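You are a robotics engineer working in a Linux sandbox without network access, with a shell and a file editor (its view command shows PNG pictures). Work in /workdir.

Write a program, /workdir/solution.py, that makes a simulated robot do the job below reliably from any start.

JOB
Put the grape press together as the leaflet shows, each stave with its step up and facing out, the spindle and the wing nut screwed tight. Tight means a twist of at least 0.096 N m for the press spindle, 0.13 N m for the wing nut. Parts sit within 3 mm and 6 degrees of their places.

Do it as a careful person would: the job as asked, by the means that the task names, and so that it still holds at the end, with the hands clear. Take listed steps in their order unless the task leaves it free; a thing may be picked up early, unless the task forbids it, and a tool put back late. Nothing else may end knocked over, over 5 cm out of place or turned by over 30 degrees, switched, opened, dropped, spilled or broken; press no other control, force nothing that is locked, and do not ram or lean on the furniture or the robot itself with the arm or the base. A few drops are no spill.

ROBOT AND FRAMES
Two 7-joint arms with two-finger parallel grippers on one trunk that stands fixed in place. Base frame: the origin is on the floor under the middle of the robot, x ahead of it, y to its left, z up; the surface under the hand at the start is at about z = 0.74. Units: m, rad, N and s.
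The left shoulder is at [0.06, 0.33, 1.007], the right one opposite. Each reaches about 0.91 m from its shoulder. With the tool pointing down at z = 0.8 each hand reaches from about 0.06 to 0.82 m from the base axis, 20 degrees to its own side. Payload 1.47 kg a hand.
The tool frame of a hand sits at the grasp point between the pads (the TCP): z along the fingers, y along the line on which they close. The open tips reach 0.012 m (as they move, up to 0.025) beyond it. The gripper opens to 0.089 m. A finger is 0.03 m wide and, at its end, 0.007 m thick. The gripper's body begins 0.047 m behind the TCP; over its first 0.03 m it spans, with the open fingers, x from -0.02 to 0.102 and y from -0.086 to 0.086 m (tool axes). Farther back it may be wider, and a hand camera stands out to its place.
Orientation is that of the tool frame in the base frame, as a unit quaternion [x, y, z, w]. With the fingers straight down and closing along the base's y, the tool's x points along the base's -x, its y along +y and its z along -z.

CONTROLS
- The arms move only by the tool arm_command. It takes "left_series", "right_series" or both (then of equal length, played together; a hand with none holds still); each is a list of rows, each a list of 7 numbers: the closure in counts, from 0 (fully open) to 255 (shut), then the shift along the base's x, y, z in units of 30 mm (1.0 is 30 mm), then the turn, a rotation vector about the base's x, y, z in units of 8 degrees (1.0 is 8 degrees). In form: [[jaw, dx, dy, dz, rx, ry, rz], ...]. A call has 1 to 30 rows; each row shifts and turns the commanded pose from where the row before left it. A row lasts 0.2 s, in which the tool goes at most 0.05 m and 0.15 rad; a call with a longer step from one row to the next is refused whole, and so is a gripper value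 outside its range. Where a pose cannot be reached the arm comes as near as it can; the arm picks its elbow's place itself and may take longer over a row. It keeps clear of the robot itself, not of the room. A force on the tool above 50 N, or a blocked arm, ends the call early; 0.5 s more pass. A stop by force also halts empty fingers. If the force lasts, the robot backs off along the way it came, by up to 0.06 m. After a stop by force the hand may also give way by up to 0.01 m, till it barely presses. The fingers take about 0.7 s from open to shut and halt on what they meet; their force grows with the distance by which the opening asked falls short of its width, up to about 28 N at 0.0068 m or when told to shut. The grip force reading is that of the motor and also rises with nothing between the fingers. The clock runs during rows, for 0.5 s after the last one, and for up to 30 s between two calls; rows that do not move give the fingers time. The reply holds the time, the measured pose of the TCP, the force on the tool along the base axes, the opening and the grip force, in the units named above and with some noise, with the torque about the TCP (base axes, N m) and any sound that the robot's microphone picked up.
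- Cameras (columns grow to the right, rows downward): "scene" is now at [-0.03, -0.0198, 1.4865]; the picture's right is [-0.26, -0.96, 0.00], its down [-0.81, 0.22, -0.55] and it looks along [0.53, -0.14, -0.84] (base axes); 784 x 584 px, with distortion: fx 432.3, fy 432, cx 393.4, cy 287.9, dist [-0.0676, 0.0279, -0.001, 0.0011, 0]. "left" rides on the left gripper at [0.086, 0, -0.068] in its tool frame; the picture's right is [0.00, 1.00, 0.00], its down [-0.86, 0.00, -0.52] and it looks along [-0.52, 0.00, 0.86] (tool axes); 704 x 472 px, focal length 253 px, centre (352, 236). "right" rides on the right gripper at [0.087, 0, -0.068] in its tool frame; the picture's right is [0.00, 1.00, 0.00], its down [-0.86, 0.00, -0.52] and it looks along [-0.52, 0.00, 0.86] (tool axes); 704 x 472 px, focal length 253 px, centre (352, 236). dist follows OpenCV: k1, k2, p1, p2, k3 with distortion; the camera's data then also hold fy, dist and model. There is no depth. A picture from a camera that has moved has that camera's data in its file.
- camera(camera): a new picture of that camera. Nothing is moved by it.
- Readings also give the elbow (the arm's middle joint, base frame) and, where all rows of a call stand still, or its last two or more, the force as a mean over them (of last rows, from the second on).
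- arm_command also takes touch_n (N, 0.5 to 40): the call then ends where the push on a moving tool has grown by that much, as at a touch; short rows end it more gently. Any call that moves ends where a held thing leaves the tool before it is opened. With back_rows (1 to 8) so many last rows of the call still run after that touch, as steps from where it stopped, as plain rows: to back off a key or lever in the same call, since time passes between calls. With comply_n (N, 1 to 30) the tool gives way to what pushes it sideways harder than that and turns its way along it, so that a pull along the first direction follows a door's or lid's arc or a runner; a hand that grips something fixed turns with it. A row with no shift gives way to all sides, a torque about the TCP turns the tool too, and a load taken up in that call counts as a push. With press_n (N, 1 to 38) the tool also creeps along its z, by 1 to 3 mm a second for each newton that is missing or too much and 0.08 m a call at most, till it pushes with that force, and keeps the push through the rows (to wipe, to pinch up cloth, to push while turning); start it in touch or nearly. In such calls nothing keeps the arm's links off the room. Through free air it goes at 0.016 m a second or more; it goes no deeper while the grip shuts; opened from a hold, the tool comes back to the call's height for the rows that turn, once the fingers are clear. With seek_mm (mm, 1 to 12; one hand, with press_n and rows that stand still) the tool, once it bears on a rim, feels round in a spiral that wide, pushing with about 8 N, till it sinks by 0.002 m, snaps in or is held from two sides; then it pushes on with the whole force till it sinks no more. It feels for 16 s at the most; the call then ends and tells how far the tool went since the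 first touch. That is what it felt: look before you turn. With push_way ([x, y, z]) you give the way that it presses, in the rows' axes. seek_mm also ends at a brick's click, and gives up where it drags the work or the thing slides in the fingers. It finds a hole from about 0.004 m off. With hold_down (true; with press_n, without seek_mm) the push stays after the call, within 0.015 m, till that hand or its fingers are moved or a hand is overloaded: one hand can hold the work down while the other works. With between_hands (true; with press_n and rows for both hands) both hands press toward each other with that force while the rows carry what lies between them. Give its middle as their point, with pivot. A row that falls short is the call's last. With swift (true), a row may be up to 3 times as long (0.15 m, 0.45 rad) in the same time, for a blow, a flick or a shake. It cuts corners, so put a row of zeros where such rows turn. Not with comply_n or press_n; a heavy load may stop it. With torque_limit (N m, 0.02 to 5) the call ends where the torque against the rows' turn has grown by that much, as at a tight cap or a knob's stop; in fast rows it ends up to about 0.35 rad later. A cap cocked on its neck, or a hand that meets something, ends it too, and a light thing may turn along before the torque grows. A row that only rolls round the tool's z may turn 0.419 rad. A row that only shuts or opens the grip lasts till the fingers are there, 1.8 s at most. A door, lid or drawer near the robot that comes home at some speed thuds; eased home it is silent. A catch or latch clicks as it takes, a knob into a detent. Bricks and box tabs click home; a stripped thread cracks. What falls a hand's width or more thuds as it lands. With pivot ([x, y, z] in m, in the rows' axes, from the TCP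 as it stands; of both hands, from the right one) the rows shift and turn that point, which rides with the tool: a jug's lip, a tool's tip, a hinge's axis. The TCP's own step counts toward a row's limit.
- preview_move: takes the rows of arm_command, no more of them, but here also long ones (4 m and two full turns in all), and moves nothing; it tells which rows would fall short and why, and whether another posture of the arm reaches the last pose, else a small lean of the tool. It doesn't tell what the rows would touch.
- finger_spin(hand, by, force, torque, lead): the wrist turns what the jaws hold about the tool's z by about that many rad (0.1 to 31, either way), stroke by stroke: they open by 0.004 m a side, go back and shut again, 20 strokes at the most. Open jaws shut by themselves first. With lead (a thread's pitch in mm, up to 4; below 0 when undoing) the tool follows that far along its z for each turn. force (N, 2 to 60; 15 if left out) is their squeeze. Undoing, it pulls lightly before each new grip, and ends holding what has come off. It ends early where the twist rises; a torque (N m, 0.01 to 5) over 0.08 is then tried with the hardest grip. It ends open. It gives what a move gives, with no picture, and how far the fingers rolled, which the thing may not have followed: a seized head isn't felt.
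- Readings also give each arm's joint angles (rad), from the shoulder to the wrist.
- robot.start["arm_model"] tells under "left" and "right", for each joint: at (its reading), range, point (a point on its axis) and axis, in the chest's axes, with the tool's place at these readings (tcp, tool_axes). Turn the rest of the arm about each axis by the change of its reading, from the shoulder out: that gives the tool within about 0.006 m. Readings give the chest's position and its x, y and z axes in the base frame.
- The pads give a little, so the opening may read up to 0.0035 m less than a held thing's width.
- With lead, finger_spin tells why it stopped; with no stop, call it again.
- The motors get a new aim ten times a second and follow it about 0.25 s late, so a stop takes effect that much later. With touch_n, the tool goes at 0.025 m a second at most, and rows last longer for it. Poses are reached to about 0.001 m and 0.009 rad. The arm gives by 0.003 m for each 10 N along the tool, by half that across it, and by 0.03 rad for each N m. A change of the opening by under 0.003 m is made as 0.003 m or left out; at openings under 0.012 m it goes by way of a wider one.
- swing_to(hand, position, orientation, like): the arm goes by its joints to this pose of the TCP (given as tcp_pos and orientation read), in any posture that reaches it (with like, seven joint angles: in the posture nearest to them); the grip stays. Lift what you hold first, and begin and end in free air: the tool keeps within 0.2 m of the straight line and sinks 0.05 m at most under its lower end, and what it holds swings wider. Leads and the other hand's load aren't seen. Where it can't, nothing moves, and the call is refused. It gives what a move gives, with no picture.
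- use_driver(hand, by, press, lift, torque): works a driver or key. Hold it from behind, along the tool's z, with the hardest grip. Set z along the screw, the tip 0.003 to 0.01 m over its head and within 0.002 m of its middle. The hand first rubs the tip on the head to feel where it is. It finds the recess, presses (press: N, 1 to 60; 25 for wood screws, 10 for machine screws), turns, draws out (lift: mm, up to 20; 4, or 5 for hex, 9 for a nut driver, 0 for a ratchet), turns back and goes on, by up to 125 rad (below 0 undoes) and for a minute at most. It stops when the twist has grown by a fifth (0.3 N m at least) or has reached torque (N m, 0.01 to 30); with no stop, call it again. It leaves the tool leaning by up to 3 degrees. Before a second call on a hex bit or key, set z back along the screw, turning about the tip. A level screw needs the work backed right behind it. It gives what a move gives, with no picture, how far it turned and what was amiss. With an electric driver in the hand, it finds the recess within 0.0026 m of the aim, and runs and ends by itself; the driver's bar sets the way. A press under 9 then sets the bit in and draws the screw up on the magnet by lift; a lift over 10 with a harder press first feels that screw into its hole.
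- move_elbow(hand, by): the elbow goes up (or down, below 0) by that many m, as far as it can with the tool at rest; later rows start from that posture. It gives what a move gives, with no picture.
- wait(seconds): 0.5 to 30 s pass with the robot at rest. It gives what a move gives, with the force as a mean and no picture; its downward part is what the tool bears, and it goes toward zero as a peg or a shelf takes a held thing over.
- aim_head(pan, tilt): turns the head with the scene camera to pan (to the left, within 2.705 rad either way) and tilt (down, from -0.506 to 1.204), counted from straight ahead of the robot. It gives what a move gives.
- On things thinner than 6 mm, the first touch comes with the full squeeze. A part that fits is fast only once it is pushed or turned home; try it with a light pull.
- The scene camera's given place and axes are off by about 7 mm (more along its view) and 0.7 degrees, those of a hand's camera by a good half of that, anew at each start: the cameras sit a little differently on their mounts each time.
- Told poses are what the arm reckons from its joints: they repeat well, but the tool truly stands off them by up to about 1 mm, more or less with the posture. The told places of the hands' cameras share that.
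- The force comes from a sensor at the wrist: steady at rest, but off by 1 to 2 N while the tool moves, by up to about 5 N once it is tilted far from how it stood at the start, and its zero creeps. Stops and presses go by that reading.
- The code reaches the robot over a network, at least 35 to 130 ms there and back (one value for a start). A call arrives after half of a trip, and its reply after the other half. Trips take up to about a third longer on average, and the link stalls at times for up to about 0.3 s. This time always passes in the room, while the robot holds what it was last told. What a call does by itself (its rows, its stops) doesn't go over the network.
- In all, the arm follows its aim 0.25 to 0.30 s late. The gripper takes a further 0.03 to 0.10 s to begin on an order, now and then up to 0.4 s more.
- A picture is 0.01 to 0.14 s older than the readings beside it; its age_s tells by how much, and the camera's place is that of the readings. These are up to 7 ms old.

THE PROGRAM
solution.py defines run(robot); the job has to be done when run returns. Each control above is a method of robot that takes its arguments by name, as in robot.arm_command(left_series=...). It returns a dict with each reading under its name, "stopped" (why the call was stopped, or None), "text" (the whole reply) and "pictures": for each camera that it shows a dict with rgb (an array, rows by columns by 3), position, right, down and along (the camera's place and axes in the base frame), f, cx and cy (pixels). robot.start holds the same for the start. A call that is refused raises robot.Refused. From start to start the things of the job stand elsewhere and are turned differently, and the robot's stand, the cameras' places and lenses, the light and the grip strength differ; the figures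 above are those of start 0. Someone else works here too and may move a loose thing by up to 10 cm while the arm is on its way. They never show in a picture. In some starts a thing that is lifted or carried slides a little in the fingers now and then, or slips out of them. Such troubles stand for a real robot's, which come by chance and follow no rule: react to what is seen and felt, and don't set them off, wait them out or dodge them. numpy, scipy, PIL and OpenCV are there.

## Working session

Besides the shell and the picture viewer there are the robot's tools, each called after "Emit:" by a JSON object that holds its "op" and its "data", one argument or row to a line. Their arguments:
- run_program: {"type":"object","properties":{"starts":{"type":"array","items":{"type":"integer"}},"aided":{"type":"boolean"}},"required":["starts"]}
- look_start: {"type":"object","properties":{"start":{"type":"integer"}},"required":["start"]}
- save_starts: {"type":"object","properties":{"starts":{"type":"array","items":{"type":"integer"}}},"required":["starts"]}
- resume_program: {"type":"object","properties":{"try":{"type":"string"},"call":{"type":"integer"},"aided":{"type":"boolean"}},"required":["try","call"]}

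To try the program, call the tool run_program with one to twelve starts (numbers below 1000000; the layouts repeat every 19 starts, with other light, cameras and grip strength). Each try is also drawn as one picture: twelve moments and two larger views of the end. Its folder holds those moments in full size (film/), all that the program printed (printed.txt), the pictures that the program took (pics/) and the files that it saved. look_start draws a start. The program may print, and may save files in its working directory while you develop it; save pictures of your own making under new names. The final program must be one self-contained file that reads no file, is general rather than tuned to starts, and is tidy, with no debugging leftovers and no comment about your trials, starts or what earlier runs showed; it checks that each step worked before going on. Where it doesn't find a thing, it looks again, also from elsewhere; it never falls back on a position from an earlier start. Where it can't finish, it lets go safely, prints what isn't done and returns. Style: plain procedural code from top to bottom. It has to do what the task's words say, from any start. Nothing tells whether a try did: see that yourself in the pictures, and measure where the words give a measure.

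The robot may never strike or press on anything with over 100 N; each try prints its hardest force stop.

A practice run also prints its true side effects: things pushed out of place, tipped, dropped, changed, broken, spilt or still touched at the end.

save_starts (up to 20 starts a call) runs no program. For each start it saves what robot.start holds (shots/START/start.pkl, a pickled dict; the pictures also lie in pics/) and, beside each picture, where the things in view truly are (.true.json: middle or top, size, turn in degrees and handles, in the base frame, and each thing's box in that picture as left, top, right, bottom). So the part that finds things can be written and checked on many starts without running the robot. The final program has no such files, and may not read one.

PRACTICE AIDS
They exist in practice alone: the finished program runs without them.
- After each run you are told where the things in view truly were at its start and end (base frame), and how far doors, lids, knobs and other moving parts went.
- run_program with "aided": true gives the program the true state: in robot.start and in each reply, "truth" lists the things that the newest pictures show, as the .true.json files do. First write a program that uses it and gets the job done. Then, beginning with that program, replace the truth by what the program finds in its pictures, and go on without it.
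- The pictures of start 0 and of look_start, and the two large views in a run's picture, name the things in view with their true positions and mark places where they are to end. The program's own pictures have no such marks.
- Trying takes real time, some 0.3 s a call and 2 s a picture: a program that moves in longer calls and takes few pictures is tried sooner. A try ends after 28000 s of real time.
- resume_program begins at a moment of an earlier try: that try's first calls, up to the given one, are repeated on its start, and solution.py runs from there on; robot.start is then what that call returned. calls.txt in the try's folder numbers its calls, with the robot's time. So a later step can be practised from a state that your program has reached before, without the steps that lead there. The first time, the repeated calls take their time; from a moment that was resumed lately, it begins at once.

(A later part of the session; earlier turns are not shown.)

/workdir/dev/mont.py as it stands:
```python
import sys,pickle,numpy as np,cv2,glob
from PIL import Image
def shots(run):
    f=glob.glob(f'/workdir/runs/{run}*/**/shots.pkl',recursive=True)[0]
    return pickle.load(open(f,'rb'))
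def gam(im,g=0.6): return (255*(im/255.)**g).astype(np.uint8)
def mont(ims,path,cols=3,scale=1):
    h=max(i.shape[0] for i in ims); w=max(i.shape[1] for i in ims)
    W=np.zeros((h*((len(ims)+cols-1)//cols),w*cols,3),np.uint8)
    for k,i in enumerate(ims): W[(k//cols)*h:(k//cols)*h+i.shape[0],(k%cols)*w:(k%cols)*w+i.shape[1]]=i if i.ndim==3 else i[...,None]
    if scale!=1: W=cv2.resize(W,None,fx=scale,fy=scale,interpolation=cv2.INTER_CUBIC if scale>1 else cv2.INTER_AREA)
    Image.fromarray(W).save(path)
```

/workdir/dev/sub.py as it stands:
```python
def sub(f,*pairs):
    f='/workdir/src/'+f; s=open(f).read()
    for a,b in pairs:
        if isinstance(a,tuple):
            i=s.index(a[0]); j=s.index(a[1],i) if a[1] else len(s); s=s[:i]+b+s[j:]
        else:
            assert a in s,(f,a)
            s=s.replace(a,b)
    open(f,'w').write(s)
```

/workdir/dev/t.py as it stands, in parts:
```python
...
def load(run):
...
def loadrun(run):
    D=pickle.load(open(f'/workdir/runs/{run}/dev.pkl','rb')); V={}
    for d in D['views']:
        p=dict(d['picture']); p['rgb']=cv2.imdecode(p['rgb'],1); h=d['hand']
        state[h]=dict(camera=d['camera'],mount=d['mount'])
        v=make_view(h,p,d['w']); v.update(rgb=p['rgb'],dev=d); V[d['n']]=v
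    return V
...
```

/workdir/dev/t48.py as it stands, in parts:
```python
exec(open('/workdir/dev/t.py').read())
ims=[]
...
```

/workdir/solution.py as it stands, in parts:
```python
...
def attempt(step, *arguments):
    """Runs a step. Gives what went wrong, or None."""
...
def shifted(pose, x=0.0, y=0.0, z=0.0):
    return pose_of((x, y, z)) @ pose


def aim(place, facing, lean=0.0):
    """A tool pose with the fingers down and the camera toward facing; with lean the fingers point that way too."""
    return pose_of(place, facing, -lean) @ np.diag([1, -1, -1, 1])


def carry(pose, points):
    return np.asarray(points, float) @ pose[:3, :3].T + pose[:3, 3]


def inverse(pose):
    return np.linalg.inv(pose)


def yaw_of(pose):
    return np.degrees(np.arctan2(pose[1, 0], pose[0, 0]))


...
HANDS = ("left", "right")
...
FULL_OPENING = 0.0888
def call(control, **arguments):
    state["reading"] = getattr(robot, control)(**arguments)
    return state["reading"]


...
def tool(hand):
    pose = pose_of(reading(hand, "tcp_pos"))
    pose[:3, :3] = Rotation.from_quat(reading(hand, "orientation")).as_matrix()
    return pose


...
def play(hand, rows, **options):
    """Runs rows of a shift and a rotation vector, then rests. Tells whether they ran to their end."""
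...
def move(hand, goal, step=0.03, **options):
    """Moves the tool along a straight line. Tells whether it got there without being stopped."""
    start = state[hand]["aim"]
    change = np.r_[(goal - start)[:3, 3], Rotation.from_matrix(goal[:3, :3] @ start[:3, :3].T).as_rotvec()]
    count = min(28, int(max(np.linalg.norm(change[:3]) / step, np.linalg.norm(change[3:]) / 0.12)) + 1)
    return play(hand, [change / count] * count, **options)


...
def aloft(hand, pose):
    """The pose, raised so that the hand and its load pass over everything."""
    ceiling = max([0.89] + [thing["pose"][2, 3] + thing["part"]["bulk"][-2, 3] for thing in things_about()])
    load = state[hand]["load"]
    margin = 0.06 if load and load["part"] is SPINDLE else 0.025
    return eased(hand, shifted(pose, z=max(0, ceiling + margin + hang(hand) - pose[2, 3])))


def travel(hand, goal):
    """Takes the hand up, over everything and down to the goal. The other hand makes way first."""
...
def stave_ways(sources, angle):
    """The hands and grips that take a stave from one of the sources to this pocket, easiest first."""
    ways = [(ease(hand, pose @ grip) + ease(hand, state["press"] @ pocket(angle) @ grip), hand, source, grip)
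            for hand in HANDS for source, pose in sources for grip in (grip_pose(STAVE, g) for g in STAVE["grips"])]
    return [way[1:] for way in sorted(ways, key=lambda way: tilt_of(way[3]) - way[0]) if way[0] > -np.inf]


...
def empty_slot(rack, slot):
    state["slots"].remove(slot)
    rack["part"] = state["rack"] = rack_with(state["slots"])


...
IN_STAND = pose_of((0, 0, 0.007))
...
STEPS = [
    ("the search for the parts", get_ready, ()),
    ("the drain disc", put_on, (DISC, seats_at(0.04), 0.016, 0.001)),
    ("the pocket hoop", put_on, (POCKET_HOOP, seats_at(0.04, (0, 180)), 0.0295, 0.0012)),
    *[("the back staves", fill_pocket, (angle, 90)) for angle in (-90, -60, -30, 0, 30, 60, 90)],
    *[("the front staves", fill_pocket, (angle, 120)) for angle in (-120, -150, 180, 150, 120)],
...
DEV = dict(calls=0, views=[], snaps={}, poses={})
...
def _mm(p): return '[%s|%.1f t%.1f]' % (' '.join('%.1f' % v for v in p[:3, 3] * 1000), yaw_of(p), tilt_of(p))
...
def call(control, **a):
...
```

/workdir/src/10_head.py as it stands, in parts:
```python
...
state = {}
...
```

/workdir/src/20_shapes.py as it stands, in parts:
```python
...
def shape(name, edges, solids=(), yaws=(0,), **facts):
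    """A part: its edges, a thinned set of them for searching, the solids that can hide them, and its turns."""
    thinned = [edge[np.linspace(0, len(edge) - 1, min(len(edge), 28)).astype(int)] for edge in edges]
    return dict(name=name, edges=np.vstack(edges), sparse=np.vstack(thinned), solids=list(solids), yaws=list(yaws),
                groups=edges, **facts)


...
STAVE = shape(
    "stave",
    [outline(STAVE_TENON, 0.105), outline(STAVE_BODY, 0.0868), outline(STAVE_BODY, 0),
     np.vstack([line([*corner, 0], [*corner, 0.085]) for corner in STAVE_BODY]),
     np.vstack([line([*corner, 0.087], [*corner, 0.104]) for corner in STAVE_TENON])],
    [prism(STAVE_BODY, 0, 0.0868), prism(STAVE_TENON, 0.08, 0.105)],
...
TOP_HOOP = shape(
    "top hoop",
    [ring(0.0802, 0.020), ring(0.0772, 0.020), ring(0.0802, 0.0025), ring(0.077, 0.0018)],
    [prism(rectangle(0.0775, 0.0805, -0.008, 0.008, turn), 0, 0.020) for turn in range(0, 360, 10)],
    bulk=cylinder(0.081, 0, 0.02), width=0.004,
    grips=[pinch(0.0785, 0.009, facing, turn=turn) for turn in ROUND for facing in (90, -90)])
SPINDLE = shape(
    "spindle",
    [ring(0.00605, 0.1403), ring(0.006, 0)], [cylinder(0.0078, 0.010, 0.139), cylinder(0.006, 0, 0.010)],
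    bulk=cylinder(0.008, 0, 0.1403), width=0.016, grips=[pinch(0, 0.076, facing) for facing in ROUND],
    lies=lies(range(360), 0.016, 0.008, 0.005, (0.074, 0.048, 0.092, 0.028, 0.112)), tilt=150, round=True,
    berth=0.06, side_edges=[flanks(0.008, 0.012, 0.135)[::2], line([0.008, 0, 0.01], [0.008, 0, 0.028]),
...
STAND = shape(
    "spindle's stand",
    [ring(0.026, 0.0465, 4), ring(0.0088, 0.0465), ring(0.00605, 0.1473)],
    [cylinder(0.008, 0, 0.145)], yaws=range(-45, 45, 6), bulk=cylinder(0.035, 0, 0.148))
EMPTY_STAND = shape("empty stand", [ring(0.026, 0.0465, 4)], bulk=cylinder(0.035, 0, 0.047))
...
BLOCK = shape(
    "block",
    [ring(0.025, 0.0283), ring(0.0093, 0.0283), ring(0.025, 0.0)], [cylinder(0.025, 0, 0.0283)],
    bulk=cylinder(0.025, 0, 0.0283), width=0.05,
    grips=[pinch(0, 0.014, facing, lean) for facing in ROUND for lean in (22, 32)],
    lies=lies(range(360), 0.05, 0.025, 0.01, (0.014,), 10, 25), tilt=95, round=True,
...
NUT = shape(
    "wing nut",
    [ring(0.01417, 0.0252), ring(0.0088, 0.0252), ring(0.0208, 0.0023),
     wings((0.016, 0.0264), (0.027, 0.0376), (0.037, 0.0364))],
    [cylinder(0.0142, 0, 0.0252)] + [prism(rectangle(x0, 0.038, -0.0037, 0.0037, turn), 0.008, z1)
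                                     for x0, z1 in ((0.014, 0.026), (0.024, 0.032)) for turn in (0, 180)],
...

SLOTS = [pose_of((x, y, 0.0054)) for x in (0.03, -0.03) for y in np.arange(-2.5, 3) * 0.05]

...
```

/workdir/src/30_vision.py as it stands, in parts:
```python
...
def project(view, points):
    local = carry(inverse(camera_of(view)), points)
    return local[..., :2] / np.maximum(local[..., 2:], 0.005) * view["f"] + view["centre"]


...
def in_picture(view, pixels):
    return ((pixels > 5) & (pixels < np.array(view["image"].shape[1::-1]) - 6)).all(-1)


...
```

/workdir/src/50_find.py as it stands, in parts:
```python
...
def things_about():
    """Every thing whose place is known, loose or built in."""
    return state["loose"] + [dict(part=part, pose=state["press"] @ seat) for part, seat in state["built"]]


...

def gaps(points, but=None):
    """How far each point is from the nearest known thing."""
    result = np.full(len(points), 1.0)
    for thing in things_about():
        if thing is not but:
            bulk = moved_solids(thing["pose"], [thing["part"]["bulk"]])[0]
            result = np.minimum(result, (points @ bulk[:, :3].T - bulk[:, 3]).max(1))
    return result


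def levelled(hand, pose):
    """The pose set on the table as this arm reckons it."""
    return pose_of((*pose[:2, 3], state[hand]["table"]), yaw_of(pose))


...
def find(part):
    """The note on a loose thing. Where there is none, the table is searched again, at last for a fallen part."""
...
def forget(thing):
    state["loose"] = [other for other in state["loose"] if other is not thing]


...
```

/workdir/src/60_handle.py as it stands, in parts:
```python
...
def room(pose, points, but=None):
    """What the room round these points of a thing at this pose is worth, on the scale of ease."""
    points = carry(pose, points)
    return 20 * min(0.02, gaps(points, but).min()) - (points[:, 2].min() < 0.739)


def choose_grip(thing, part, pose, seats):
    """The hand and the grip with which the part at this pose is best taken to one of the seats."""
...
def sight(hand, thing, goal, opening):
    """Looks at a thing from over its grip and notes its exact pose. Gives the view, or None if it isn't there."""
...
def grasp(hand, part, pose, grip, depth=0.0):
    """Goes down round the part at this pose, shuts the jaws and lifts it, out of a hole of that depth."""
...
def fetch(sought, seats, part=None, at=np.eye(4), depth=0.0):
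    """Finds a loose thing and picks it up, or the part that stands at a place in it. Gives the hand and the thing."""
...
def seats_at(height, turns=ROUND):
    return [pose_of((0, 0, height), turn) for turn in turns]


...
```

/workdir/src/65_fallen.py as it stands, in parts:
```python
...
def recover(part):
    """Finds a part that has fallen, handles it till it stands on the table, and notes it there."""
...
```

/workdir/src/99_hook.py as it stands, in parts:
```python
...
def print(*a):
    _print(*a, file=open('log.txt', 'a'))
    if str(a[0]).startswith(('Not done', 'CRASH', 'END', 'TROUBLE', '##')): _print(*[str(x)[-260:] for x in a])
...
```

View /workdir/pics/m.png

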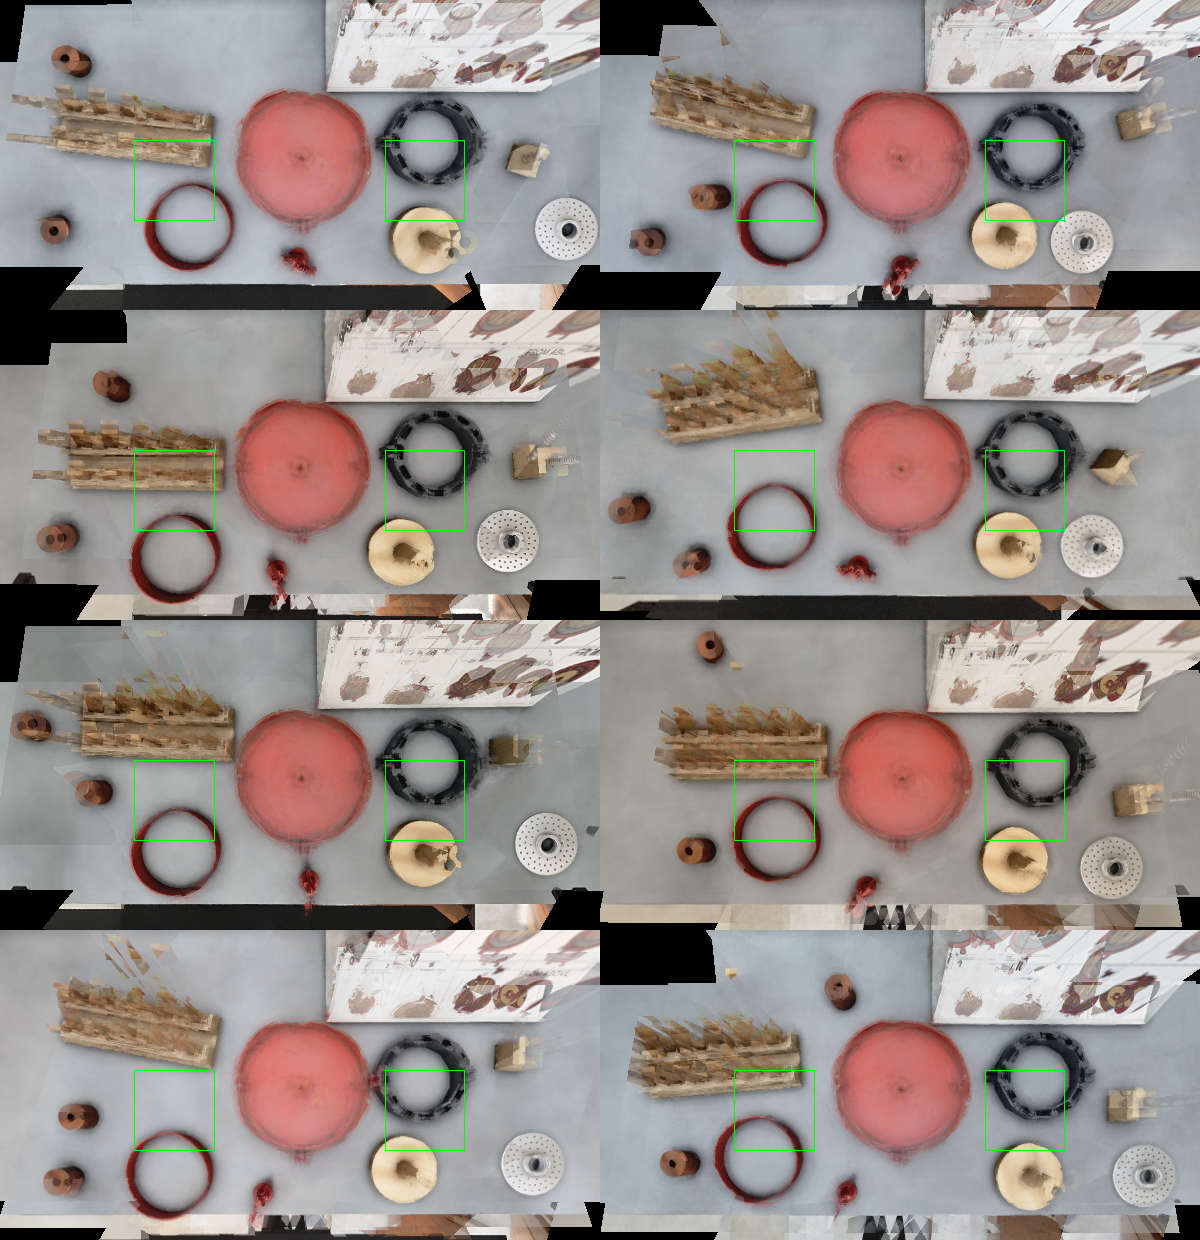

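```bash
cd /workdir; python3 - <<'EOF'
import json,glob
for d in sorted(glob.glob('/workdir/shots/*'))[:20]:
    for f in glob.glob(d+'/pics/*scene*.true.json')+glob.glob(d+'/*scene*.true.json'):
        T=json.load(open(f)); T=T if isinstance(T,list) else T.get('things',T)
        print(d[-8:],[{k:v for k,v in t.items() if k!='box'} for t in T if 'leaf' in str(t.get('name')) or 'base' in str(t.get('name'))])
        break
EOF
```

```text
/shots/0 [{'name': 'press base', 'centre': [0.499, -0.19, 0.774], 'size': [0.225, 0.25, 0.069], 'yaw': -90.0, 'tilt': 0, 'foot_top_z': [0.74, 0.809]}]
/shots/1 [{'name': 'press base', 'centre': [0.449, -0.14, 0.774], 'size': [0.225, 0.25, 0.069], 'yaw': -90.0, 'tilt': 0, 'foot_top_z': [0.74, 0.809]}]
shots/10 [{'name': 'press base', 'centre': [0.549, -0.04, 0.774], 'size': [0.225, 0.25, 0.069], 'yaw': -90.0, 'tilt': 0, 'foot_top_z': [0.74, 0.809]}]
shots/11 [{'name': 'press base', 'centre': [0.499, -0.04, 0.774], 'size': [0.225, 0.25, 0.069], 'yaw': -90.0, 'tilt': 0, 'foot_top_z': [0.74, 0.809]}]
shots/12 [{'name': 'press base', 'centre': [0.545, -0.036, 0.774], 'size': [0.225, 0.25, 0.069], 'yaw': -92.0, 'tilt': 0, 'foot_top_z': [0.74, 0.809]}]
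shots/13 [{'name': 'press base', 'centre': [0.499, -0.09, 0.774], 'size': [0.225, 0.25, 0.069], 'yaw': -90.0, 'tilt': 0, 'foot_top_z': [0.74, 0.809]}]
shots/14 [{'name': 'press base', 'centre': [0.453, -0.092, 0.774], 'size': [0.225, 0.25, 0.069], 'yaw': -91.0, 'tilt': 0, 'foot_top_z': [0.74, 0.809]}]
shots/15 [{'name': 'press base', 'centre': [0.478, -0.131, 0.774], 'size': [0.225, 0.25, 0.069], 'yaw': -91.0, 'tilt': 0, 'foot_top_z': [0.74, 0.809]}]
shots/16 [{'name': 'press base', 'centre': [0.599, -0.04, 0.774], 'size': [0.225, 0.25, 0.069], 'yaw': -90.0, 'tilt': 0, 'foot_top_z': [0.74, 0.809]}]
shots/17 [{'name': 'press base', 'centre': [0.449, 0.01, 0.774], 'size': [0.225, 0.25, 0.069], 'yaw': -90.0, 'tilt': 0, 'foot_top_z': [0.74, 0.809]}]
shots/18 [{'name': 'press base', 'centre': [0.549, -0.04, 0.774], 'size': [0.225, 0.25, 0.069], 'yaw': -90.0, 'tilt': 0, 'foot_top_z': [0.74, 0.809]}]
/shots/2 [{'name': 'press base', 'centre': [0.599, -0.14, 0.774], 'size': [0.225, 0.25, 0.069], 'yaw': -90.0, 'tilt': 0, 'foot_top_z': [0.74, 0.809]}]
/shots/3 [{'name': 'press base', 'centre': [0.48, -0.041, 0.774], 'size': [0.225, 0.25, 0.069], 'yaw': -87.0, 'tilt': 0, 'foot_top_z': [0.74, 0.809]}]
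/shots/4 [{'name': 'press base', 'centre': [0.449, -0.14, 0.774], 'size': [0.225, 0.25, 0.069], 'yaw': -90.0, 'tilt': 0, 'foot_top_z': [0.74, 0.809]}]
/shots/5 [{'name': 'press base', 'centre': [0.449, -0.14, 0.774], 'size': [0.225, 0.25, 0.069], 'yaw': -90.0, 'tilt': 0, 'foot_top_z': [0.74, 0.809]}]
/shots/6 [{'name': 'press base', 'centre': [0.549, -0.04, 0.774], 'size': [0.225, 0.25, 0.069], 'yaw': -90.0, 'tilt': 0, 'foot_top_z': [0.74, 0.809]}]
/shots/7 [{'name': 'press base', 'centre': [0.549, -0.09, 0.774], 'size': [0.225, 0.25, 0.069], 'yaw': -90.0, 'tilt': 0, 'foot_top_z': [0.74, 0.809]}]
/shots/8 [{'name': 'press base', 'centre': [0.499, -0.04, 0.774], 'size': [0.225, 0.25, 0.069], 'yaw': -90.0, 'tilt': 0, 'foot_top_z': [0.74, 0.809]}]
/shots/9 [{'name': 'press base', 'centre': [0.45, -0.04, 0.774], 'size': [0.225, 0.25, 0.069], 'yaw': -90.0, 'tilt': 0, 'foot_top_z': [0.74, 0.809]}]
```

View /workdir/start0/pics/000_scene.png

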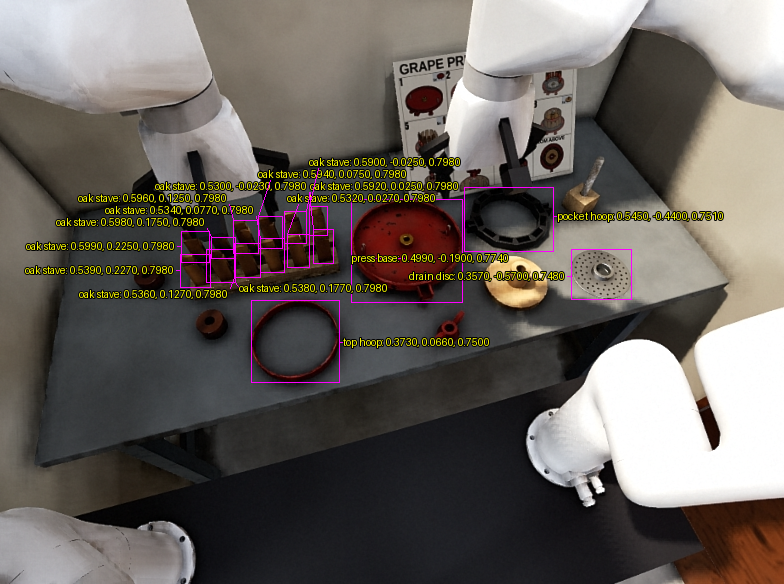

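```bash
cd /workdir && cat > dev/t49.py <<'EOF'
exec(open('/workdir/dev/t.py').read())
r='039_start4'
V=loadrun(r); D=pickle.load(open('runs/'+r+'/dev.pkl','rb')); nm,hand,place,ns,blob=D['drops'][0]; state.update(pickle.loads(blob)); P=state['press'][:3,3]
ims=[]
for sl in (30,40,45,50,55,60):
    s=np.arange(0.45,-0.02,-0.0015); ys=np.arange(0.05,-0.6,-0.0015); S,Y=np.meshgrid(s,ys,indexing='ij')
    G=np.stack([0.136+S*np.cos(np.radians(sl)),Y,S*np.sin(np.radians(sl))],-1)+P; acc=[]
    for v in V.values():
        px=project(v,G.reshape(-1,3)).reshape(*G.shape[:2],2).astype(np.float32); im=cv2.remap(gam(v['rgb'],0.6),px[...,0].copy(),px[...,1].copy(),cv2.INTER_LINEAR).astype(float); im[~in_picture(v,px)|(px[...,1]>290)]=np.nan; acc.append(im)
    im=np.nan_to_num(np.nanmedian(acc,0)).astype(np.uint8).copy(); cv2.putText(im,str(sl),(5,20),0,0.7,(255,0,0),2); ims.append(im)
cv2.imwrite('pics/m.png',np.vstack([np.hstack(ims[i:i+3]) for i in range(0,6,3)])[...,::-1])
EOF
python3 -W ignore dev/t49.py
```

```text
(no output)
```

View /workdir/pics/m.png

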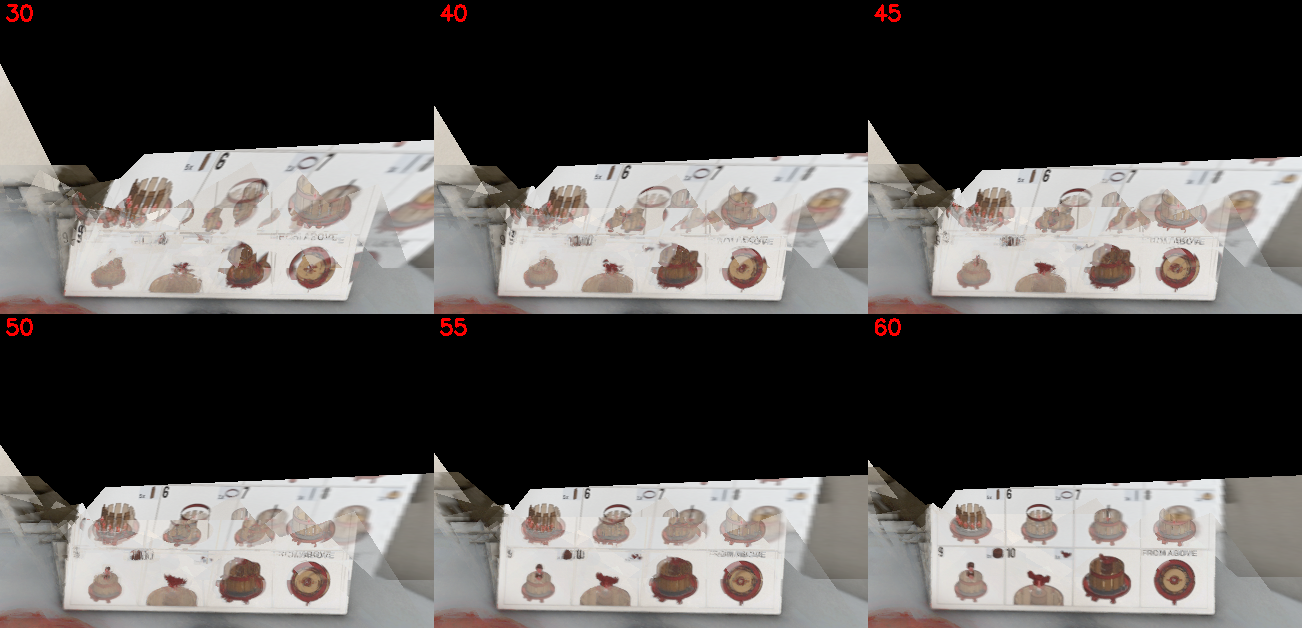

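```bash
cd /workdir && python3 - <<'EOF'
exec(open('/workdir/dev/sub.py').read())
sub('60_handle.py',
 ('''    points = carry(pose, points)
    return 20 * min(0.02, gaps(points, but).min()) - (points[:, 2].min() < 0.739)''',
  '''    points = carry(pose, points)
    gap = min(gaps(points, but).min(), distances(points, state["press"], LEAFLET).min())
    return 20 * min(0.02, gap) - (points[:, 2].min() < 0.739)'''))
sub('50_find.py',
 (('def gaps(points', 'def levelled'), '''def distances(points, pose, solid):
    return (carry(inverse(pose), points) @ solid[:, :3].T - solid[:, 3]).max(1)


def gaps(points, but=None):
    """How far each point is from the nearest known thing."""
    return np.min([distances(points, thing["pose"], thing["part"]["bulk"])
                   for thing in things_about() if thing is not but], axis=0)


'''))
sub('20_shapes.py', ('SLOTS = [pose_of', '''# The space behind the press, on its right, that is left to the sloping leaflet.
LEAFLET = np.array([[-0.866, 0, 0.5, -0.11], [0, 1, 0, -0.04], [0, -1, 0, 0.48]])

SLOTS = [pose_of'''))
EOF
cat > dev/x_fall4.py <<'EOF'

def drop(hand, rng, name, far):
    start = aloft(hand, state[hand]['aim'])
    if name in ('wing nut', 'block', 'pressing plate'): start = shifted(start, z=0.03)
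    move(hand, start)
    way = (state['press'] - start)[:3, 3] * [1, 1, 0] + [rng.uniform(0, 0.08), 0, 0]
    room = max(0, np.linalg.norm(way) - 0.17)
    n = int(rng.uniform(0.1, 1) * room / 0.03) if far else 0
    row = list(way / np.linalg.norm(way) * (1 if far else 0.3)) + [0, 0, rng.uniform(-0.6, 0.6)]
    w = state[hand]['load']['part']['width']; state[hand]['load'] = None
    j = int(255 * (1 - (w + 0.006) / FULL_OPENING))
    call('arm_command', **{hand + '_series': [[255] + row] * n + [[j] + row] * 3 + [[j] + [0] * 6] * 8})
    state[hand].update(aim=tool(hand), jaw=0); play(hand, [np.zeros(6)] * 3)
    state['lost'] = tool(hand)

def experiment():
    rng = np.random.default_rng(int(abs(state['press'][0, 3] * 1e7)))
    def one(part):
        if part is STAVE:
            rack = find(state['rack']); ways = stave_ways([(slot, rack['pose'] @ SLOTS[slot]) for slot in state['slots']], 60)
            hand, slot, grip = ways[int(rng.integers(len(ways)))]
            if not sight(hand, rack, rack['pose'] @ SLOTS[slot] @ grip, 0.026): return
            grasp(hand, STAVE, rack['pose'] @ SLOTS[slot], grip, 0.0204); empty_slot(rack, slot)
            travel(hand, aloft(hand, aim(state['press'][:3, 3] + [rng.uniform(-0.1, 0.1), 0.16, 0], yaw_of(tool(hand)))))
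        elif part is SPINDLE:
            hand, stand = fetch(STAND, seats_at(0.056), SPINDLE, IN_STAND, 0.04); stand['part'] = EMPTY_STAND
        else:
            hand, thing = fetch(part, seats_at(0.12)); forget(thing)
        drop(hand, rng, part['name'], rng.uniform() < (0.9 if part is SPINDLE else 0 if part is STAVE else 0.5))
        print('## DROP', part['name'], DEV['calls'])
        recover(part)
        if part is SPINDLE or part is STAVE:
            thing = find(part); hand, grip = choose_grip(thing, part, thing['pose'], seats_at(0.056))
            print('## sight', bool(sight(hand, thing, thing['pose'] @ grip, 0.03)), _mm(thing['pose']))
    for part in (NUT, SPINDLE, BLOCK, STAVE, TOP_HOOP):
        if attempt(one, part):
            for h in HANDS: attempt(free_hand, h)
STEPS[:] = STEPS[:3] + [('experiment', experiment, ())]
EOF
cat src/*.py dev/x_fall4.py > solution.py; grep -n "gaps(" src/*.py
```

```text
src/50_find.py:28:def gaps(points, but=None):
src/50_find.py:66:    places = places[gaps(places + [0, 0, 0.001], but) > 0.01]
src/60_handle.py:36:    gap = min(gaps(points, but).min(), distances(points, state["press"], LEAFLET).min())
src/60_handle.py:256:        put_down(hand, pose_of(places[gaps(places).argmax()], yaw_of(load["home"])), 0)
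src/65_fallen.py:41:    impossible = (gaps(places) < 0) | (turns[:, 2, 2] < np.cos(np.radians(model.get("tilt", 45))))
```

Emit:
{"op": "run_program", "data": {
  "starts": [13,6,8,5]
}}

```text
start 13: the program ran to its end; ended at 615 s after 310 calls; force stops 0; side effects: none; picture: runs/040_start13/film.png
truly, at the start (base frame, m): press base middle [0.499, -0.09, 0.774], turned -90.0 degrees; drain disc middle [0.371, -0.503, 0.748], turned -180.0 degrees; pocket hoop middle [0.541, -0.349, 0.751], turned -92.0 degrees; oak stave middle [0.496, 0.337, 0.798], turned -91.0 degrees; oak stave middle [0.495, 0.287, 0.798], turned -91.0 degrees; oak stave middle [0.495, 0.237, 0.798], turned -91.0 degrees; oak stave middle [0.494, 0.187, 0.798], turned -91.0 degrees; oak stave middle [0.493, 0.137, 0.798], turned -91.0 degrees; oak stave middle [0.493, 0.087, 0.798], turned -91.0 degrees; oak stave middle [0.556, 0.336, 0.798], turned -91.0 degrees; oak stave middle [0.555, 0.286, 0.798], turned -91.0 degrees; oak stave middle [0.555, 0.236, 0.798], turned -91.0 degrees; oak stave middle [0.554, 0.186, 0.798], turned -91.0 degrees; oak stave middle [0.553, 0.136, 0.798], turned -91.0 degrees; oak stave middle [0.553, 0.086, 0.798], turned -91.0 degrees; top hoop middle [0.343, 0.148, 0.75], turned 121.0 degrees
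truly, at the end (base frame, m): press base middle [0.499, -0.09, 0.774], turned -90.0 degrees; drain disc middle [0.512, -0.09, 0.788], turned -92.0 degrees; pocket hoop middle [0.512, -0.09, 0.791], turned -90.0 degrees; oak stave middle [0.462, 0.068, 0.792], turned -91.0 degrees; oak stave middle [0.495, 0.287, 0.798], turned -91.0 degrees; oak stave middle [0.495, 0.237, 0.798], turned -91.0 degrees; oak stave middle [0.494, 0.187, 0.798], turned -91.0 degrees; oak stave middle [0.494, 0.137, 0.798], turned -91.0 degrees; oak stave middle [0.493, 0.087, 0.798], turned -91.0 degrees; oak stave middle [0.556, 0.336, 0.798], turned -91.0 degrees; oak stave middle [0.555, 0.286, 0.798], turned -91.0 degrees; oak stave middle [0.555, 0.236, 0.798], turned -91.0 degrees; oak stave middle [0.554, 0.186, 0.798], turned -91.0 degrees; oak stave middle [0.554, 0.136, 0.798], turned -91.0 degrees; oak stave middle [0.553, 0.086, 0.798], turned -91.0 degrees; top hoop middle [0.338, 0.14, 0.75], turned 121.0 degrees
TROUBLE c73 the drain disc is stuck
TROUBLE c74 the drain disc slipped out of the fingers [369.5 -505.6 947.9|76.5 t0.2]
## DROP wing nut 132
## hunt v142 wing nut [313.6 -42.8 740.3|-161.4 t0.5] 0.77 z1.00
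## hunt v151 wing nut [314.2 -42.3 740.7|-161.6 t1.7] 0.76 z1.00
## DROP spindle 164
## hunt v173 spindle [540.9 -263.9 747.5|143.6 t89.9] 0.51 z-0.00
## hunt v182 spindle [541.0 -263.9 747.2|141.1 t89.8] 0.55 z0.00
## spot right [323.7 -439.1 748.0|15.0 t90.0] tool [350.7 -431.8 768.0|15.0 t0.0] wt 34
## hunt v209 spindle [322.7 -435.8 747.7|105.9 t89.5] 0.56 z0.01
## hunt v218 spindle [322.9 -435.5 747.7|-72.5 t89.8] 0.54 z0.00
## spot right [391.4 -380.9 740.0|60.0 t0.0] tool [379.3 -401.8 826.5|60.0 t60.0] wt 81
TROUBLE c226 the spindle slipped out of the fingers [406.3 -411.9 792.2|15.5 t29.9]
TROUBLE c238 the fingers missed the block
## DROP stave 255
## hunt v264 stave [462.6 69.8 741.1|179.3 t0.6] 0.59 z1.00
## hunt v273 stave [462.6 69.1 741.3|178.8 t0.2] 0.59 z1.00
## sight True [463.3 69.2 740.5|177.5 t0.0]
## DROP top hoop 290
## hunt v299 top hoop [338.4 141.5 740.9|3.5 t0.8] 0.75 z1.00
## hunt v308 top hoop [338.2 141.6 740.5|-15.0 t0.5] 0.82 z1.00
END calls 310 cpu 112

start 6: the program ran to its end; ended at 1368 s after 669 calls; force stops 0; side effects: none; picture: runs/040_start6/film.png
truly, at the start (base frame, m): press base middle [0.549, -0.04, 0.774], turned -90.0 degrees; drain disc middle [0.387, -0.46, 0.748], turned -117.0 degrees; pocket hoop middle [0.592, -0.313, 0.751], turned -90.0 degrees; oak stave middle [0.584, 0.38, 0.798], turned -89.0 degrees; oak stave middle [0.584, 0.33, 0.798], turned -89.0 degrees; oak stave middle [0.585, 0.28, 0.798], turned -89.0 degrees; oak stave middle [0.586, 0.23, 0.798], turned -89.0 degrees; oak stave middle [0.586, 0.18, 0.798], turned -89.0 degrees; oak stave middle [0.587, 0.13, 0.798], turned -89.0 degrees; oak stave middle [0.644, 0.38, 0.798], turned -89.0 degrees; oak stave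 middle [0.644, 0.33, 0.798], turned -89.0 degrees; oak stave middle [0.645, 0.28, 0.798], turned -89.0 degrees; oak stave middle [0.646, 0.23, 0.798], turned -89.0 degrees; oak stave middle [0.646, 0.18, 0.798], turned -89.0 degrees; oak stave middle [0.647, 0.13, 0.798], turned -89.0 degrees; top hoop middle [0.447, 0.2, 0.75], turned -90.0 degrees
truly, at the end (base frame, m): press base middle [0.549, -0.04, 0.774], turned -90.0 degrees; drain disc middle [0.562, -0.039, 0.788], turned -25.0 degrees; pocket hoop middle [0.561, -0.039, 0.791], turned -90.0 degrees; oak stave middle [0.548, 0.238, 0.754], turned 25.0 degrees; oak stave middle [0.584, 0.33, 0.798], turned -89.0 degrees; oak stave middle [0.585, 0.28, 0.798], turned -89.0 degrees; oak stave middle [0.586, 0.23, 0.798], turned -89.0 degrees; oak stave middle [0.586, 0.18, 0.798], turned -89.0 degrees; oak stave middle [0.587, 0.13, 0.798], turned -89.0 degrees; oak stave middle [0.644, 0.38, 0.798], turned -89.0 degrees; oak stave middle [0.644, 0.33, 0.798], turned -89.0 degrees; oak stave middle [0.645, 0.28, 0.798], turned -89.0 degrees; oak stave middle [0.646, 0.23, 0.798], turned -89.0 degrees; oak stave middle [0.646, 0.18, 0.798], turned -89.0 degrees; oak stave middle [0.647, 0.13, 0.798], turned -89.0 degrees; top hoop middle [0.376, 0.124, 0.752], turned 162.0 degrees
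hunt v263 spindle [440.7 -368.3 741.2|76.7 t0.3] 0.47 z1.00
## hunt v272 spindle [488.3 -148.7 879.9|125.2 t34.9] 0.27 z-0.82
## hunt v281 spindle [525.7 -109.7 892.2|33.7 t30.0] 0.26 z-0.87
## hunt v290 spindle [703.7 -368.9 746.9|179.2 t87.4] 0.33 z0.05
## hunt v299 spindle [703.8 -369.3 747.4|-158.4 t88.5] 0.33 z0.03
## hunt v308 spindle [704.5 -352.7 766.4|-167.4 t87.9] 0.34 z-0.04
## hunt v317 spindle [705.0 -362.8 764.1|-9.6 t89.2] 0.35 z-0.01
## hunt v326 spindle [411.7 26.6 860.6|-109.8 t32.8] 0.32 z-0.84
## hunt v336 spindle [342.1 26.9 749.8|131.8 t23.4] 0.26 z0.92
## hunt v346 spindle [607.8 -22.8 873.6|-177.2 t30.3] 0.31 z-0.86
## hunt v356 spindle [609.4 -30.1 879.4|24.2 t35.4] 0.25 z-0.82
## hunt v365 spindle [560.2 100.6 764.5|-0.3 t87.3] 0.33 z-0.05
## hunt v374 spindle [570.5 102.6 762.4|-177.0 t84.1] 0.27 z-0.10
## hunt v383 spindle [531.8 167.0 856.3|155.1 t37.4] 0.24 z-0.79
## hunt v392 spindle [557.9 410.7 760.6|0.5 t88.7] 0.33 z0.02
## hunt v401 spindle [556.6 407.7 768.7|2.6 t80.0] 0.25 z-0.17
## hunt v410 spindle [554.9 317.5 840.4|-165.5 t45.7] 0.25 z-0.70
## hunt v419 spindle [558.4 385.3 762.8|-1.5 t83.7] 0.32 z0.11
## sight True [441.1 -369.2 740.6|76.7 t0.0]
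## DROP block 438
## hunt v447 block [411.8 357.7 741.6|-46.1 t3.8] 0.78 z1.00
## hunt v456 block [413.7 356.3 741.6|165.9 t8.6] 0.76 z0.99
## spot left [441.1 290.8 739.9|165.0 t0.0] tool [438.9 298.9 774.9|-75.0 t22.0] wt -72
## hunt v486 block [441.2 289.9 754.0|27.0 t30.9] 0.69 z0.86
## hunt v495 block [441.7 289.5 753.9|78.4 t32.7] 0.69 z0.84
## spot left [441.1 290.8 739.9|105.0 t0.0] tool [435.1 301.1 773.1|-60.0 t32.0] wt -60
## hunt v525 block [439.6 286.1 755.7|-60.0 t35.0] 0.68 z0.82
## hunt v534 block [439.2 286.4 755.7|-19.6 t34.4] 0.69 z0.82
## spot left [441.1 290.8 739.9|0.0 t0.0] tool [435.1 301.1 773.1|-60.0 t32.0] wt -60
## hunt v564 block [442.0 282.0 754.9|-69.8 t31.7] 0.71 z0.85
## hunt v573 block [442.7 282.1 754.6|79.4 t31.9] 0.69 z0.85
## spot left [441.1 290.8 739.9|105.0 t0.0] tool [435.1 301.1 773.1|-60.0 t32.0] wt -60
## DROP stave 608
## hunt v617 stave [550.7 197.5 742.6|7.3 t4.4] 0.37 z1.00
## hunt v626 stave [542.4 288.2 753.9|4.9 t87.6] 0.49 z0.04
## spot left [521.1 290.8 739.9|30.0 t0.0] tool [502.9 280.2 817.3|30.0 t60.0] wt 56
TROUBLE c631 the fingers missed the stave
## DROP top hoop 649
## hunt v658 top hoop [374.4 122.7 742.4|49.6 t0.8] 0.81 z1.00
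## hunt v667 top hoop [374.4 122.6 742.0|-174.4 t1.4] 0.82 z1.00
END calls 669 cpu 272

start 8: the program ran to its end; ended at 982 s after 479 calls; force stops 0; side effects: pr block tipped; picture: runs/040_start8/film.png
truly, at the start (base frame, m): press base middle [0.499, -0.04, 0.774], turned -90.0 degrees; drain disc middle [0.365, -0.503, 0.748], turned -17.0 degrees; pocket hoop middle [0.533, -0.273, 0.751], turned -88.0 degrees; oak stave middle [0.626, 0.402, 0.798], turned -101.0 degrees; oak stave middle [0.617, 0.353, 0.798], turned -101.0 degrees; oak stave middle [0.607, 0.304, 0.798], turned -101.0 degrees; oak stave middle [0.598, 0.254, 0.798], turned -101.0 degrees; oak stave middle [0.589, 0.205, 0.798], turned -101.0 degrees; oak stave middle [0.58, 0.156, 0.798], turned -101.0 degrees; oak stave middle [0.685, 0.391, 0.798], turned -101.0 degrees; oak stave middle [0.676, 0.342, 0.798], turned -101.0 degrees; oak stave middle [0.666, 0.292, 0.798], turned -101.0 degrees; oak stave middle [0.657, 0.243, 0.798], turned -101.0 degrees; oak stave middle [0.648, 0.194, 0.798], turned -101.0 degrees; oak stave middle [0.639, 0.145, 0.798], turned -101.0 degrees; top hoop middle [0.348, 0.214, 0.75], turned 57.0 degrees
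truly, at the end (base frame, m): press base middle [0.499, -0.04, 0.774], turned -90.0 degrees; drain disc middle [0.513, -0.039, 0.788], turned 75.0 degrees; pocket hoop middle [0.512, -0.04, 0.791], turned -90.0 degrees; oak stave middle [0.433, 0.131, 0.792], turned -74.0 degrees; oak stave middle [0.617, 0.353, 0.798], turned -101.0 degrees; oak stave middle [0.607, 0.304, 0.798], turned -101.0 degrees; oak stave middle [0.598, 0.254, 0.798], turned -101.0 degrees; oak stave middle [0.589, 0.205, 0.798], turned -101.0 degrees; oak stave middle [0.58, 0.156, 0.798], turned -101.0 degrees; oak stave middle [0.685, 0.391, 0.798], turned -101.0 degrees; oak stave middle [0.676, 0.342, 0.798], turned -101.0 degrees; oak stave middle [0.666, 0.292, 0.798], turned -101.0 degrees; oak stave middle [0.657, 0.243, 0.798], turned -101.0 degrees; oak stave middle [0.648, 0.194, 0.798], turned -101.0 degrees; oak stave middle [0.639, 0.145, 0.798], turned -101.0 degrees; top hoop middle [0.457, 0.164, 0.75], turned 113.0 degrees
TROUBLE c111 the pocket hoop slipped out of the fingers [470.3 -312.4 877.5|122.2 t0.3]
## DROP wing nut 148
## hunt v158 wing nut [323.0 51.0 768.1|167.2 t46.5] 0.58 z-0.69
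## hunt v167 wing nut [322.9 51.0 767.7|166.8 t46.6] 0.57 z-0.69
## spot left [431.8 130.0 748.9|-75.0 t25.0] tool [431.5 131.1 786.9|-75.0 t55.0] wt -62
TROUBLE c172 the fingers missed the wing nut
## DROP spindle 186
## hunt v195 spindle [654.8 -361.1 764.0|-0.6 t89.6] 0.34 z-0.01
## hunt v204 spindle [655.4 -363.4 763.8|0.5 t89.5] 0.35 z-0.01
## hunt v213 spindle [542.3 -559.3 746.5|91.9 t88.6] 0.44 z0.03
## hunt v222 spindle [541.3 -560.0 747.5|77.6 t88.9] 0.59 z0.02
## spot right [426.9 -309.2 748.2|-120.0 t90.0] tool [370.9 -406.2 768.2|60.0 t0.0] wt 74
## hunt v249 spindle [429.0 -311.0 749.2|-30.3 t89.5] 0.54 z-0.01
## hunt v258 spindle [358.6 -432.8 746.6|-29.6 t88.2] 0.56 z0.03
## spot right [324.0 -388.1 748.2|15.0 t90.0] tool [395.5 -369.0 768.2|15.0 t0.0] wt 22
## hunt v285 spindle [326.6 -393.6 748.0|-62.6 t89.3] 0.54 z0.01
## hunt v294 spindle [326.8 -393.6 747.5|105.3 t89.0] 0.55 z0.02
## spot right [391.8 -330.0 740.2|75.0 t0.0] tool [385.5 -353.3 826.7|75.0 t60.0] wt 84
TROUBLE c305 the spindle slipped out of the fingers [385.9 -353.5 913.7|74.7 t60.4]
## DROP block 320
## hunt v329 block [464.9 195.0 766.6|-158.6 t89.8] 0.69 z0.00
## hunt v338 block [464.9 195.9 766.4|36.4 t88.8] 0.67 z-0.02
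## spot left [471.8 290.0 750.7|-105.0 t25.0] tool [473.3 295.7 773.2|-105.0 t55.0] wt -96
## hunt v365 block [472.3 288.9 741.2|8.1 t5.4] 0.80 z1.00
## hunt v374 block [469.4 290.7 740.8|62.5 t2.3] 0.79 z1.00
## DROP stave 388
## hunt v397 stave [456.1 147.2 748.0|-17.9 t89.7] 0.64 z-0.01
## hunt v406 stave [456.5 147.3 747.7|127.2 t89.4] 0.74 z-0.01
## spot left [431.8 130.0 740.1|15.0 t0.0] tool [406.4 123.2 817.5|15.0 t60.0] wt 64
## hunt v433 stave [433.0 130.9 740.1|-163.8 t0.4] 0.62 z1.00
## hunt v442 stave [433.2 131.0 740.6|-164.3 t0.4] 0.61 z1.00
## sight True [433.2 130.7 740.2|-165.5 t0.0]
## DROP top hoop 459
## hunt v468 top hoop [457.1 164.6 741.0|156.9 t0.1] 0.73 z1.00
## hunt v477 top hoop [457.0 164.5 740.1|-9.5 t1.2] 0.79 z1.00
END calls 479 cpu 190

start 5: the program ran to its end; ended at 1290 s after 604 calls; force stops 0; side effects: none; picture: runs/040_start5/film.png
truly, at the start (base frame, m): press base middle [0.449, -0.14, 0.774], turned -90.0 degrees; drain disc middle [0.335, -0.63, 0.748], turned -147.0 degrees; pocket hoop middle [0.495, -0.39, 0.751], turned -90.0 degrees; oak stave middle [0.532, 0.268, 0.798], turned -92.0 degrees; oak stave middle [0.53, 0.218, 0.798], turned -92.0 degrees; oak stave middle [0.528, 0.168, 0.798], turned -92.0 degrees; oak stave middle [0.526, 0.118, 0.798], turned -92.0 degrees; oak stave middle [0.524, 0.068, 0.798], turned -92.0 degrees; oak stave middle [0.521, 0.018, 0.798], turned -92.0 degrees; oak stave middle [0.592, 0.266, 0.798], turned -92.0 degrees; oak stave middle [0.59, 0.216, 0.798], turned -92.0 degrees; oak stave middle [0.588, 0.166, 0.798], turned -92.0 degrees; oak stave middle [0.586, 0.116, 0.798], turned -92.0 degrees; oak stave middle [0.584, 0.066, 0.798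], turned -92.0 degrees; oak stave middle [0.581, 0.016, 0.798], turned -92.0 degrees; top hoop middle [0.324, 0.099, 0.75], turned 169.0 degrees
truly, at the end (base frame, m): press base middle [0.449, -0.14, 0.774], turned -90.0 degrees; drain disc middle [0.462, -0.14, 0.788], turned -37.0 degrees; pocket hoop middle [0.462, -0.14, 0.791], turned -90.0 degrees; oak stave middle [0.532, 0.268, 0.798], turned -92.0 degrees; oak stave middle [0.53, 0.218, 0.798], turned -92.0 degrees; oak stave middle [0.528, 0.168, 0.798], turned -92.0 degrees; oak stave middle [0.526, 0.118, 0.798], turned -92.0 degrees; oak stave middle [0.528, 0.068, 0.799], turned -92.0 degrees; oak stave middle [0.521, 0.018, 0.798], turned -92.0 degrees; oak stave middle [0.592, 0.266, 0.798], turned -92.0 degrees; oak stave middle [0.59, 0.216, 0.798], turned -92.0 degrees; oak stave middle [0.383, 0.19, 0.792], turned -120.0 degrees; oak stave middle [0.586, 0.116, 0.798], turned -92.0 degrees; oak stave middle [0.584, 0.066, 0.798], turned -92.0 degrees; oak stave middle [0.581, 0.016, 0.798], turned -92.0 degrees; top hoop middle [0.403, 0.059, 0.75], turned -176.0 degrees
 v206 wing nut [482.7 -31.1 776.2|123.3 t78.7] 0.45 z0.20
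## hunt v216 wing nut [479.2 -31.1 780.5|-168.6 t82.6] 0.37 z0.13
## hunt v226 wing nut [592.3 -464.4 774.2|127.2 t65.8] 0.40 z0.41
## hunt v235 wing nut [626.1 -482.9 766.5|-173.5 t87.9] 0.38 z-0.04
## hunt v245 wing nut [401.0 63.3 770.4|-1.8 t71.2] 0.38 z0.32
## hunt v254 wing nut [393.0 47.5 767.2|-126.9 t78.3] 0.37 z-0.20
## hunt v264 wing nut [241.9 -453.9 786.1|-30.4 t58.2] 0.34 z-0.53
## hunt v273 wing nut [265.5 -400.9 773.2|-37.9 t84.7] 0.29 z0.09
## hunt v283 wing nut [380.4 155.4 760.6|21.9 t65.6] 0.37 z0.41
## hunt v292 wing nut [398.2 133.2 775.4|-67.5 t83.9] 0.37 z0.11
## hunt v302 wing nut [631.3 -593.3 774.7|8.7 t88.2] 0.39 z-0.03
## hunt v311 wing nut [645.0 -585.5 777.6|-1.6 t78.3] 0.40 z0.20
## hunt v321 wing nut [391.9 145.2 761.8|25.0 t46.9] 0.35 z0.68
## hunt v330 wing nut [398.9 129.4 764.9|-68.0 t81.3] 0.38 z0.15
## spot right [461.7 -430.8 748.6|-120.0 t25.0] tool [462.3 -429.8 786.5|-120.0 t55.0] wt -99
TROUBLE c336 the fingers missed the wing nut
## DROP spindle 349
## hunt v358 spindle [502.0 -236.4 809.3|11.8 t63.6] 0.45 z-0.45
## hunt v367 spindle [509.8 -359.8 743.9|23.3 t61.4] 0.58 z0.48
## spot right [341.7 -470.8 739.8|60.0 t0.0] tool [329.6 -491.7 826.3|60.0 t60.0] wt 90
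## hunt v394 spindle [342.1 -470.2 740.7|-71.9 t0.1] 0.48 z1.00
## hunt v403 spindle [342.2 -470.1 740.6|-61.2 t0.2] 0.46 z1.00
## hunt v412 spindle [342.2 -470.1 740.6|81.9 t0.5] 0.38 z1.00
## hunt v421 spindle [342.4 -470.3 740.7|15.8 t0.0] 0.50 z1.00
## sight True [341.6 -470.8 739.7|15.8 t0.0]
## DROP block 439
## hunt v448 block [456.3 90.8 765.7|-104.9 t89.6] 0.70 z0.01
## hunt v457 block [483.6 83.9 766.1|75.6 t89.8] 0.70 z-0.00
## spot right [461.7 -310.8 750.4|120.0 t25.0] tool [464.7 -315.9 772.9|120.0 t55.0] wt 107
## hunt v487 block [457.7 -302.7 740.1|-94.3 t1.0] 0.78 z1.00
## hunt v496 block [455.9 -303.3 740.8|128.4 t3.4] 0.77 z1.00
## DROP stave 510
## hunt v520 stave [392.2 4.4 755.0|-86.3 t89.8] 0.64 z0.00
## hunt v529 stave [391.9 4.8 755.8|-86.3 t90.0] 0.65 z0.00
## spot left [381.7 189.2 740.7|60.0 t0.0] tool [371.2 171.0 818.1|60.0 t60.0] wt 89
## hunt v557 stave [384.5 190.3 740.9|150.4 t0.3] 0.64 z1.00
## hunt v566 stave [384.2 190.2 741.2|150.2 t0.1] 0.61 z1.00
## sight True [384.6 190.4 740.7|149.8 t0.0]
## DROP top hoop 583
## hunt v592 top hoop [404.4 57.9 740.5|128.3 t0.8] 0.69 z1.00
## hunt v601 top hoop [404.4 58.3 739.9|-154.4 t0.7] 0.80 z1.00
END calls 603 cpu 275
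```

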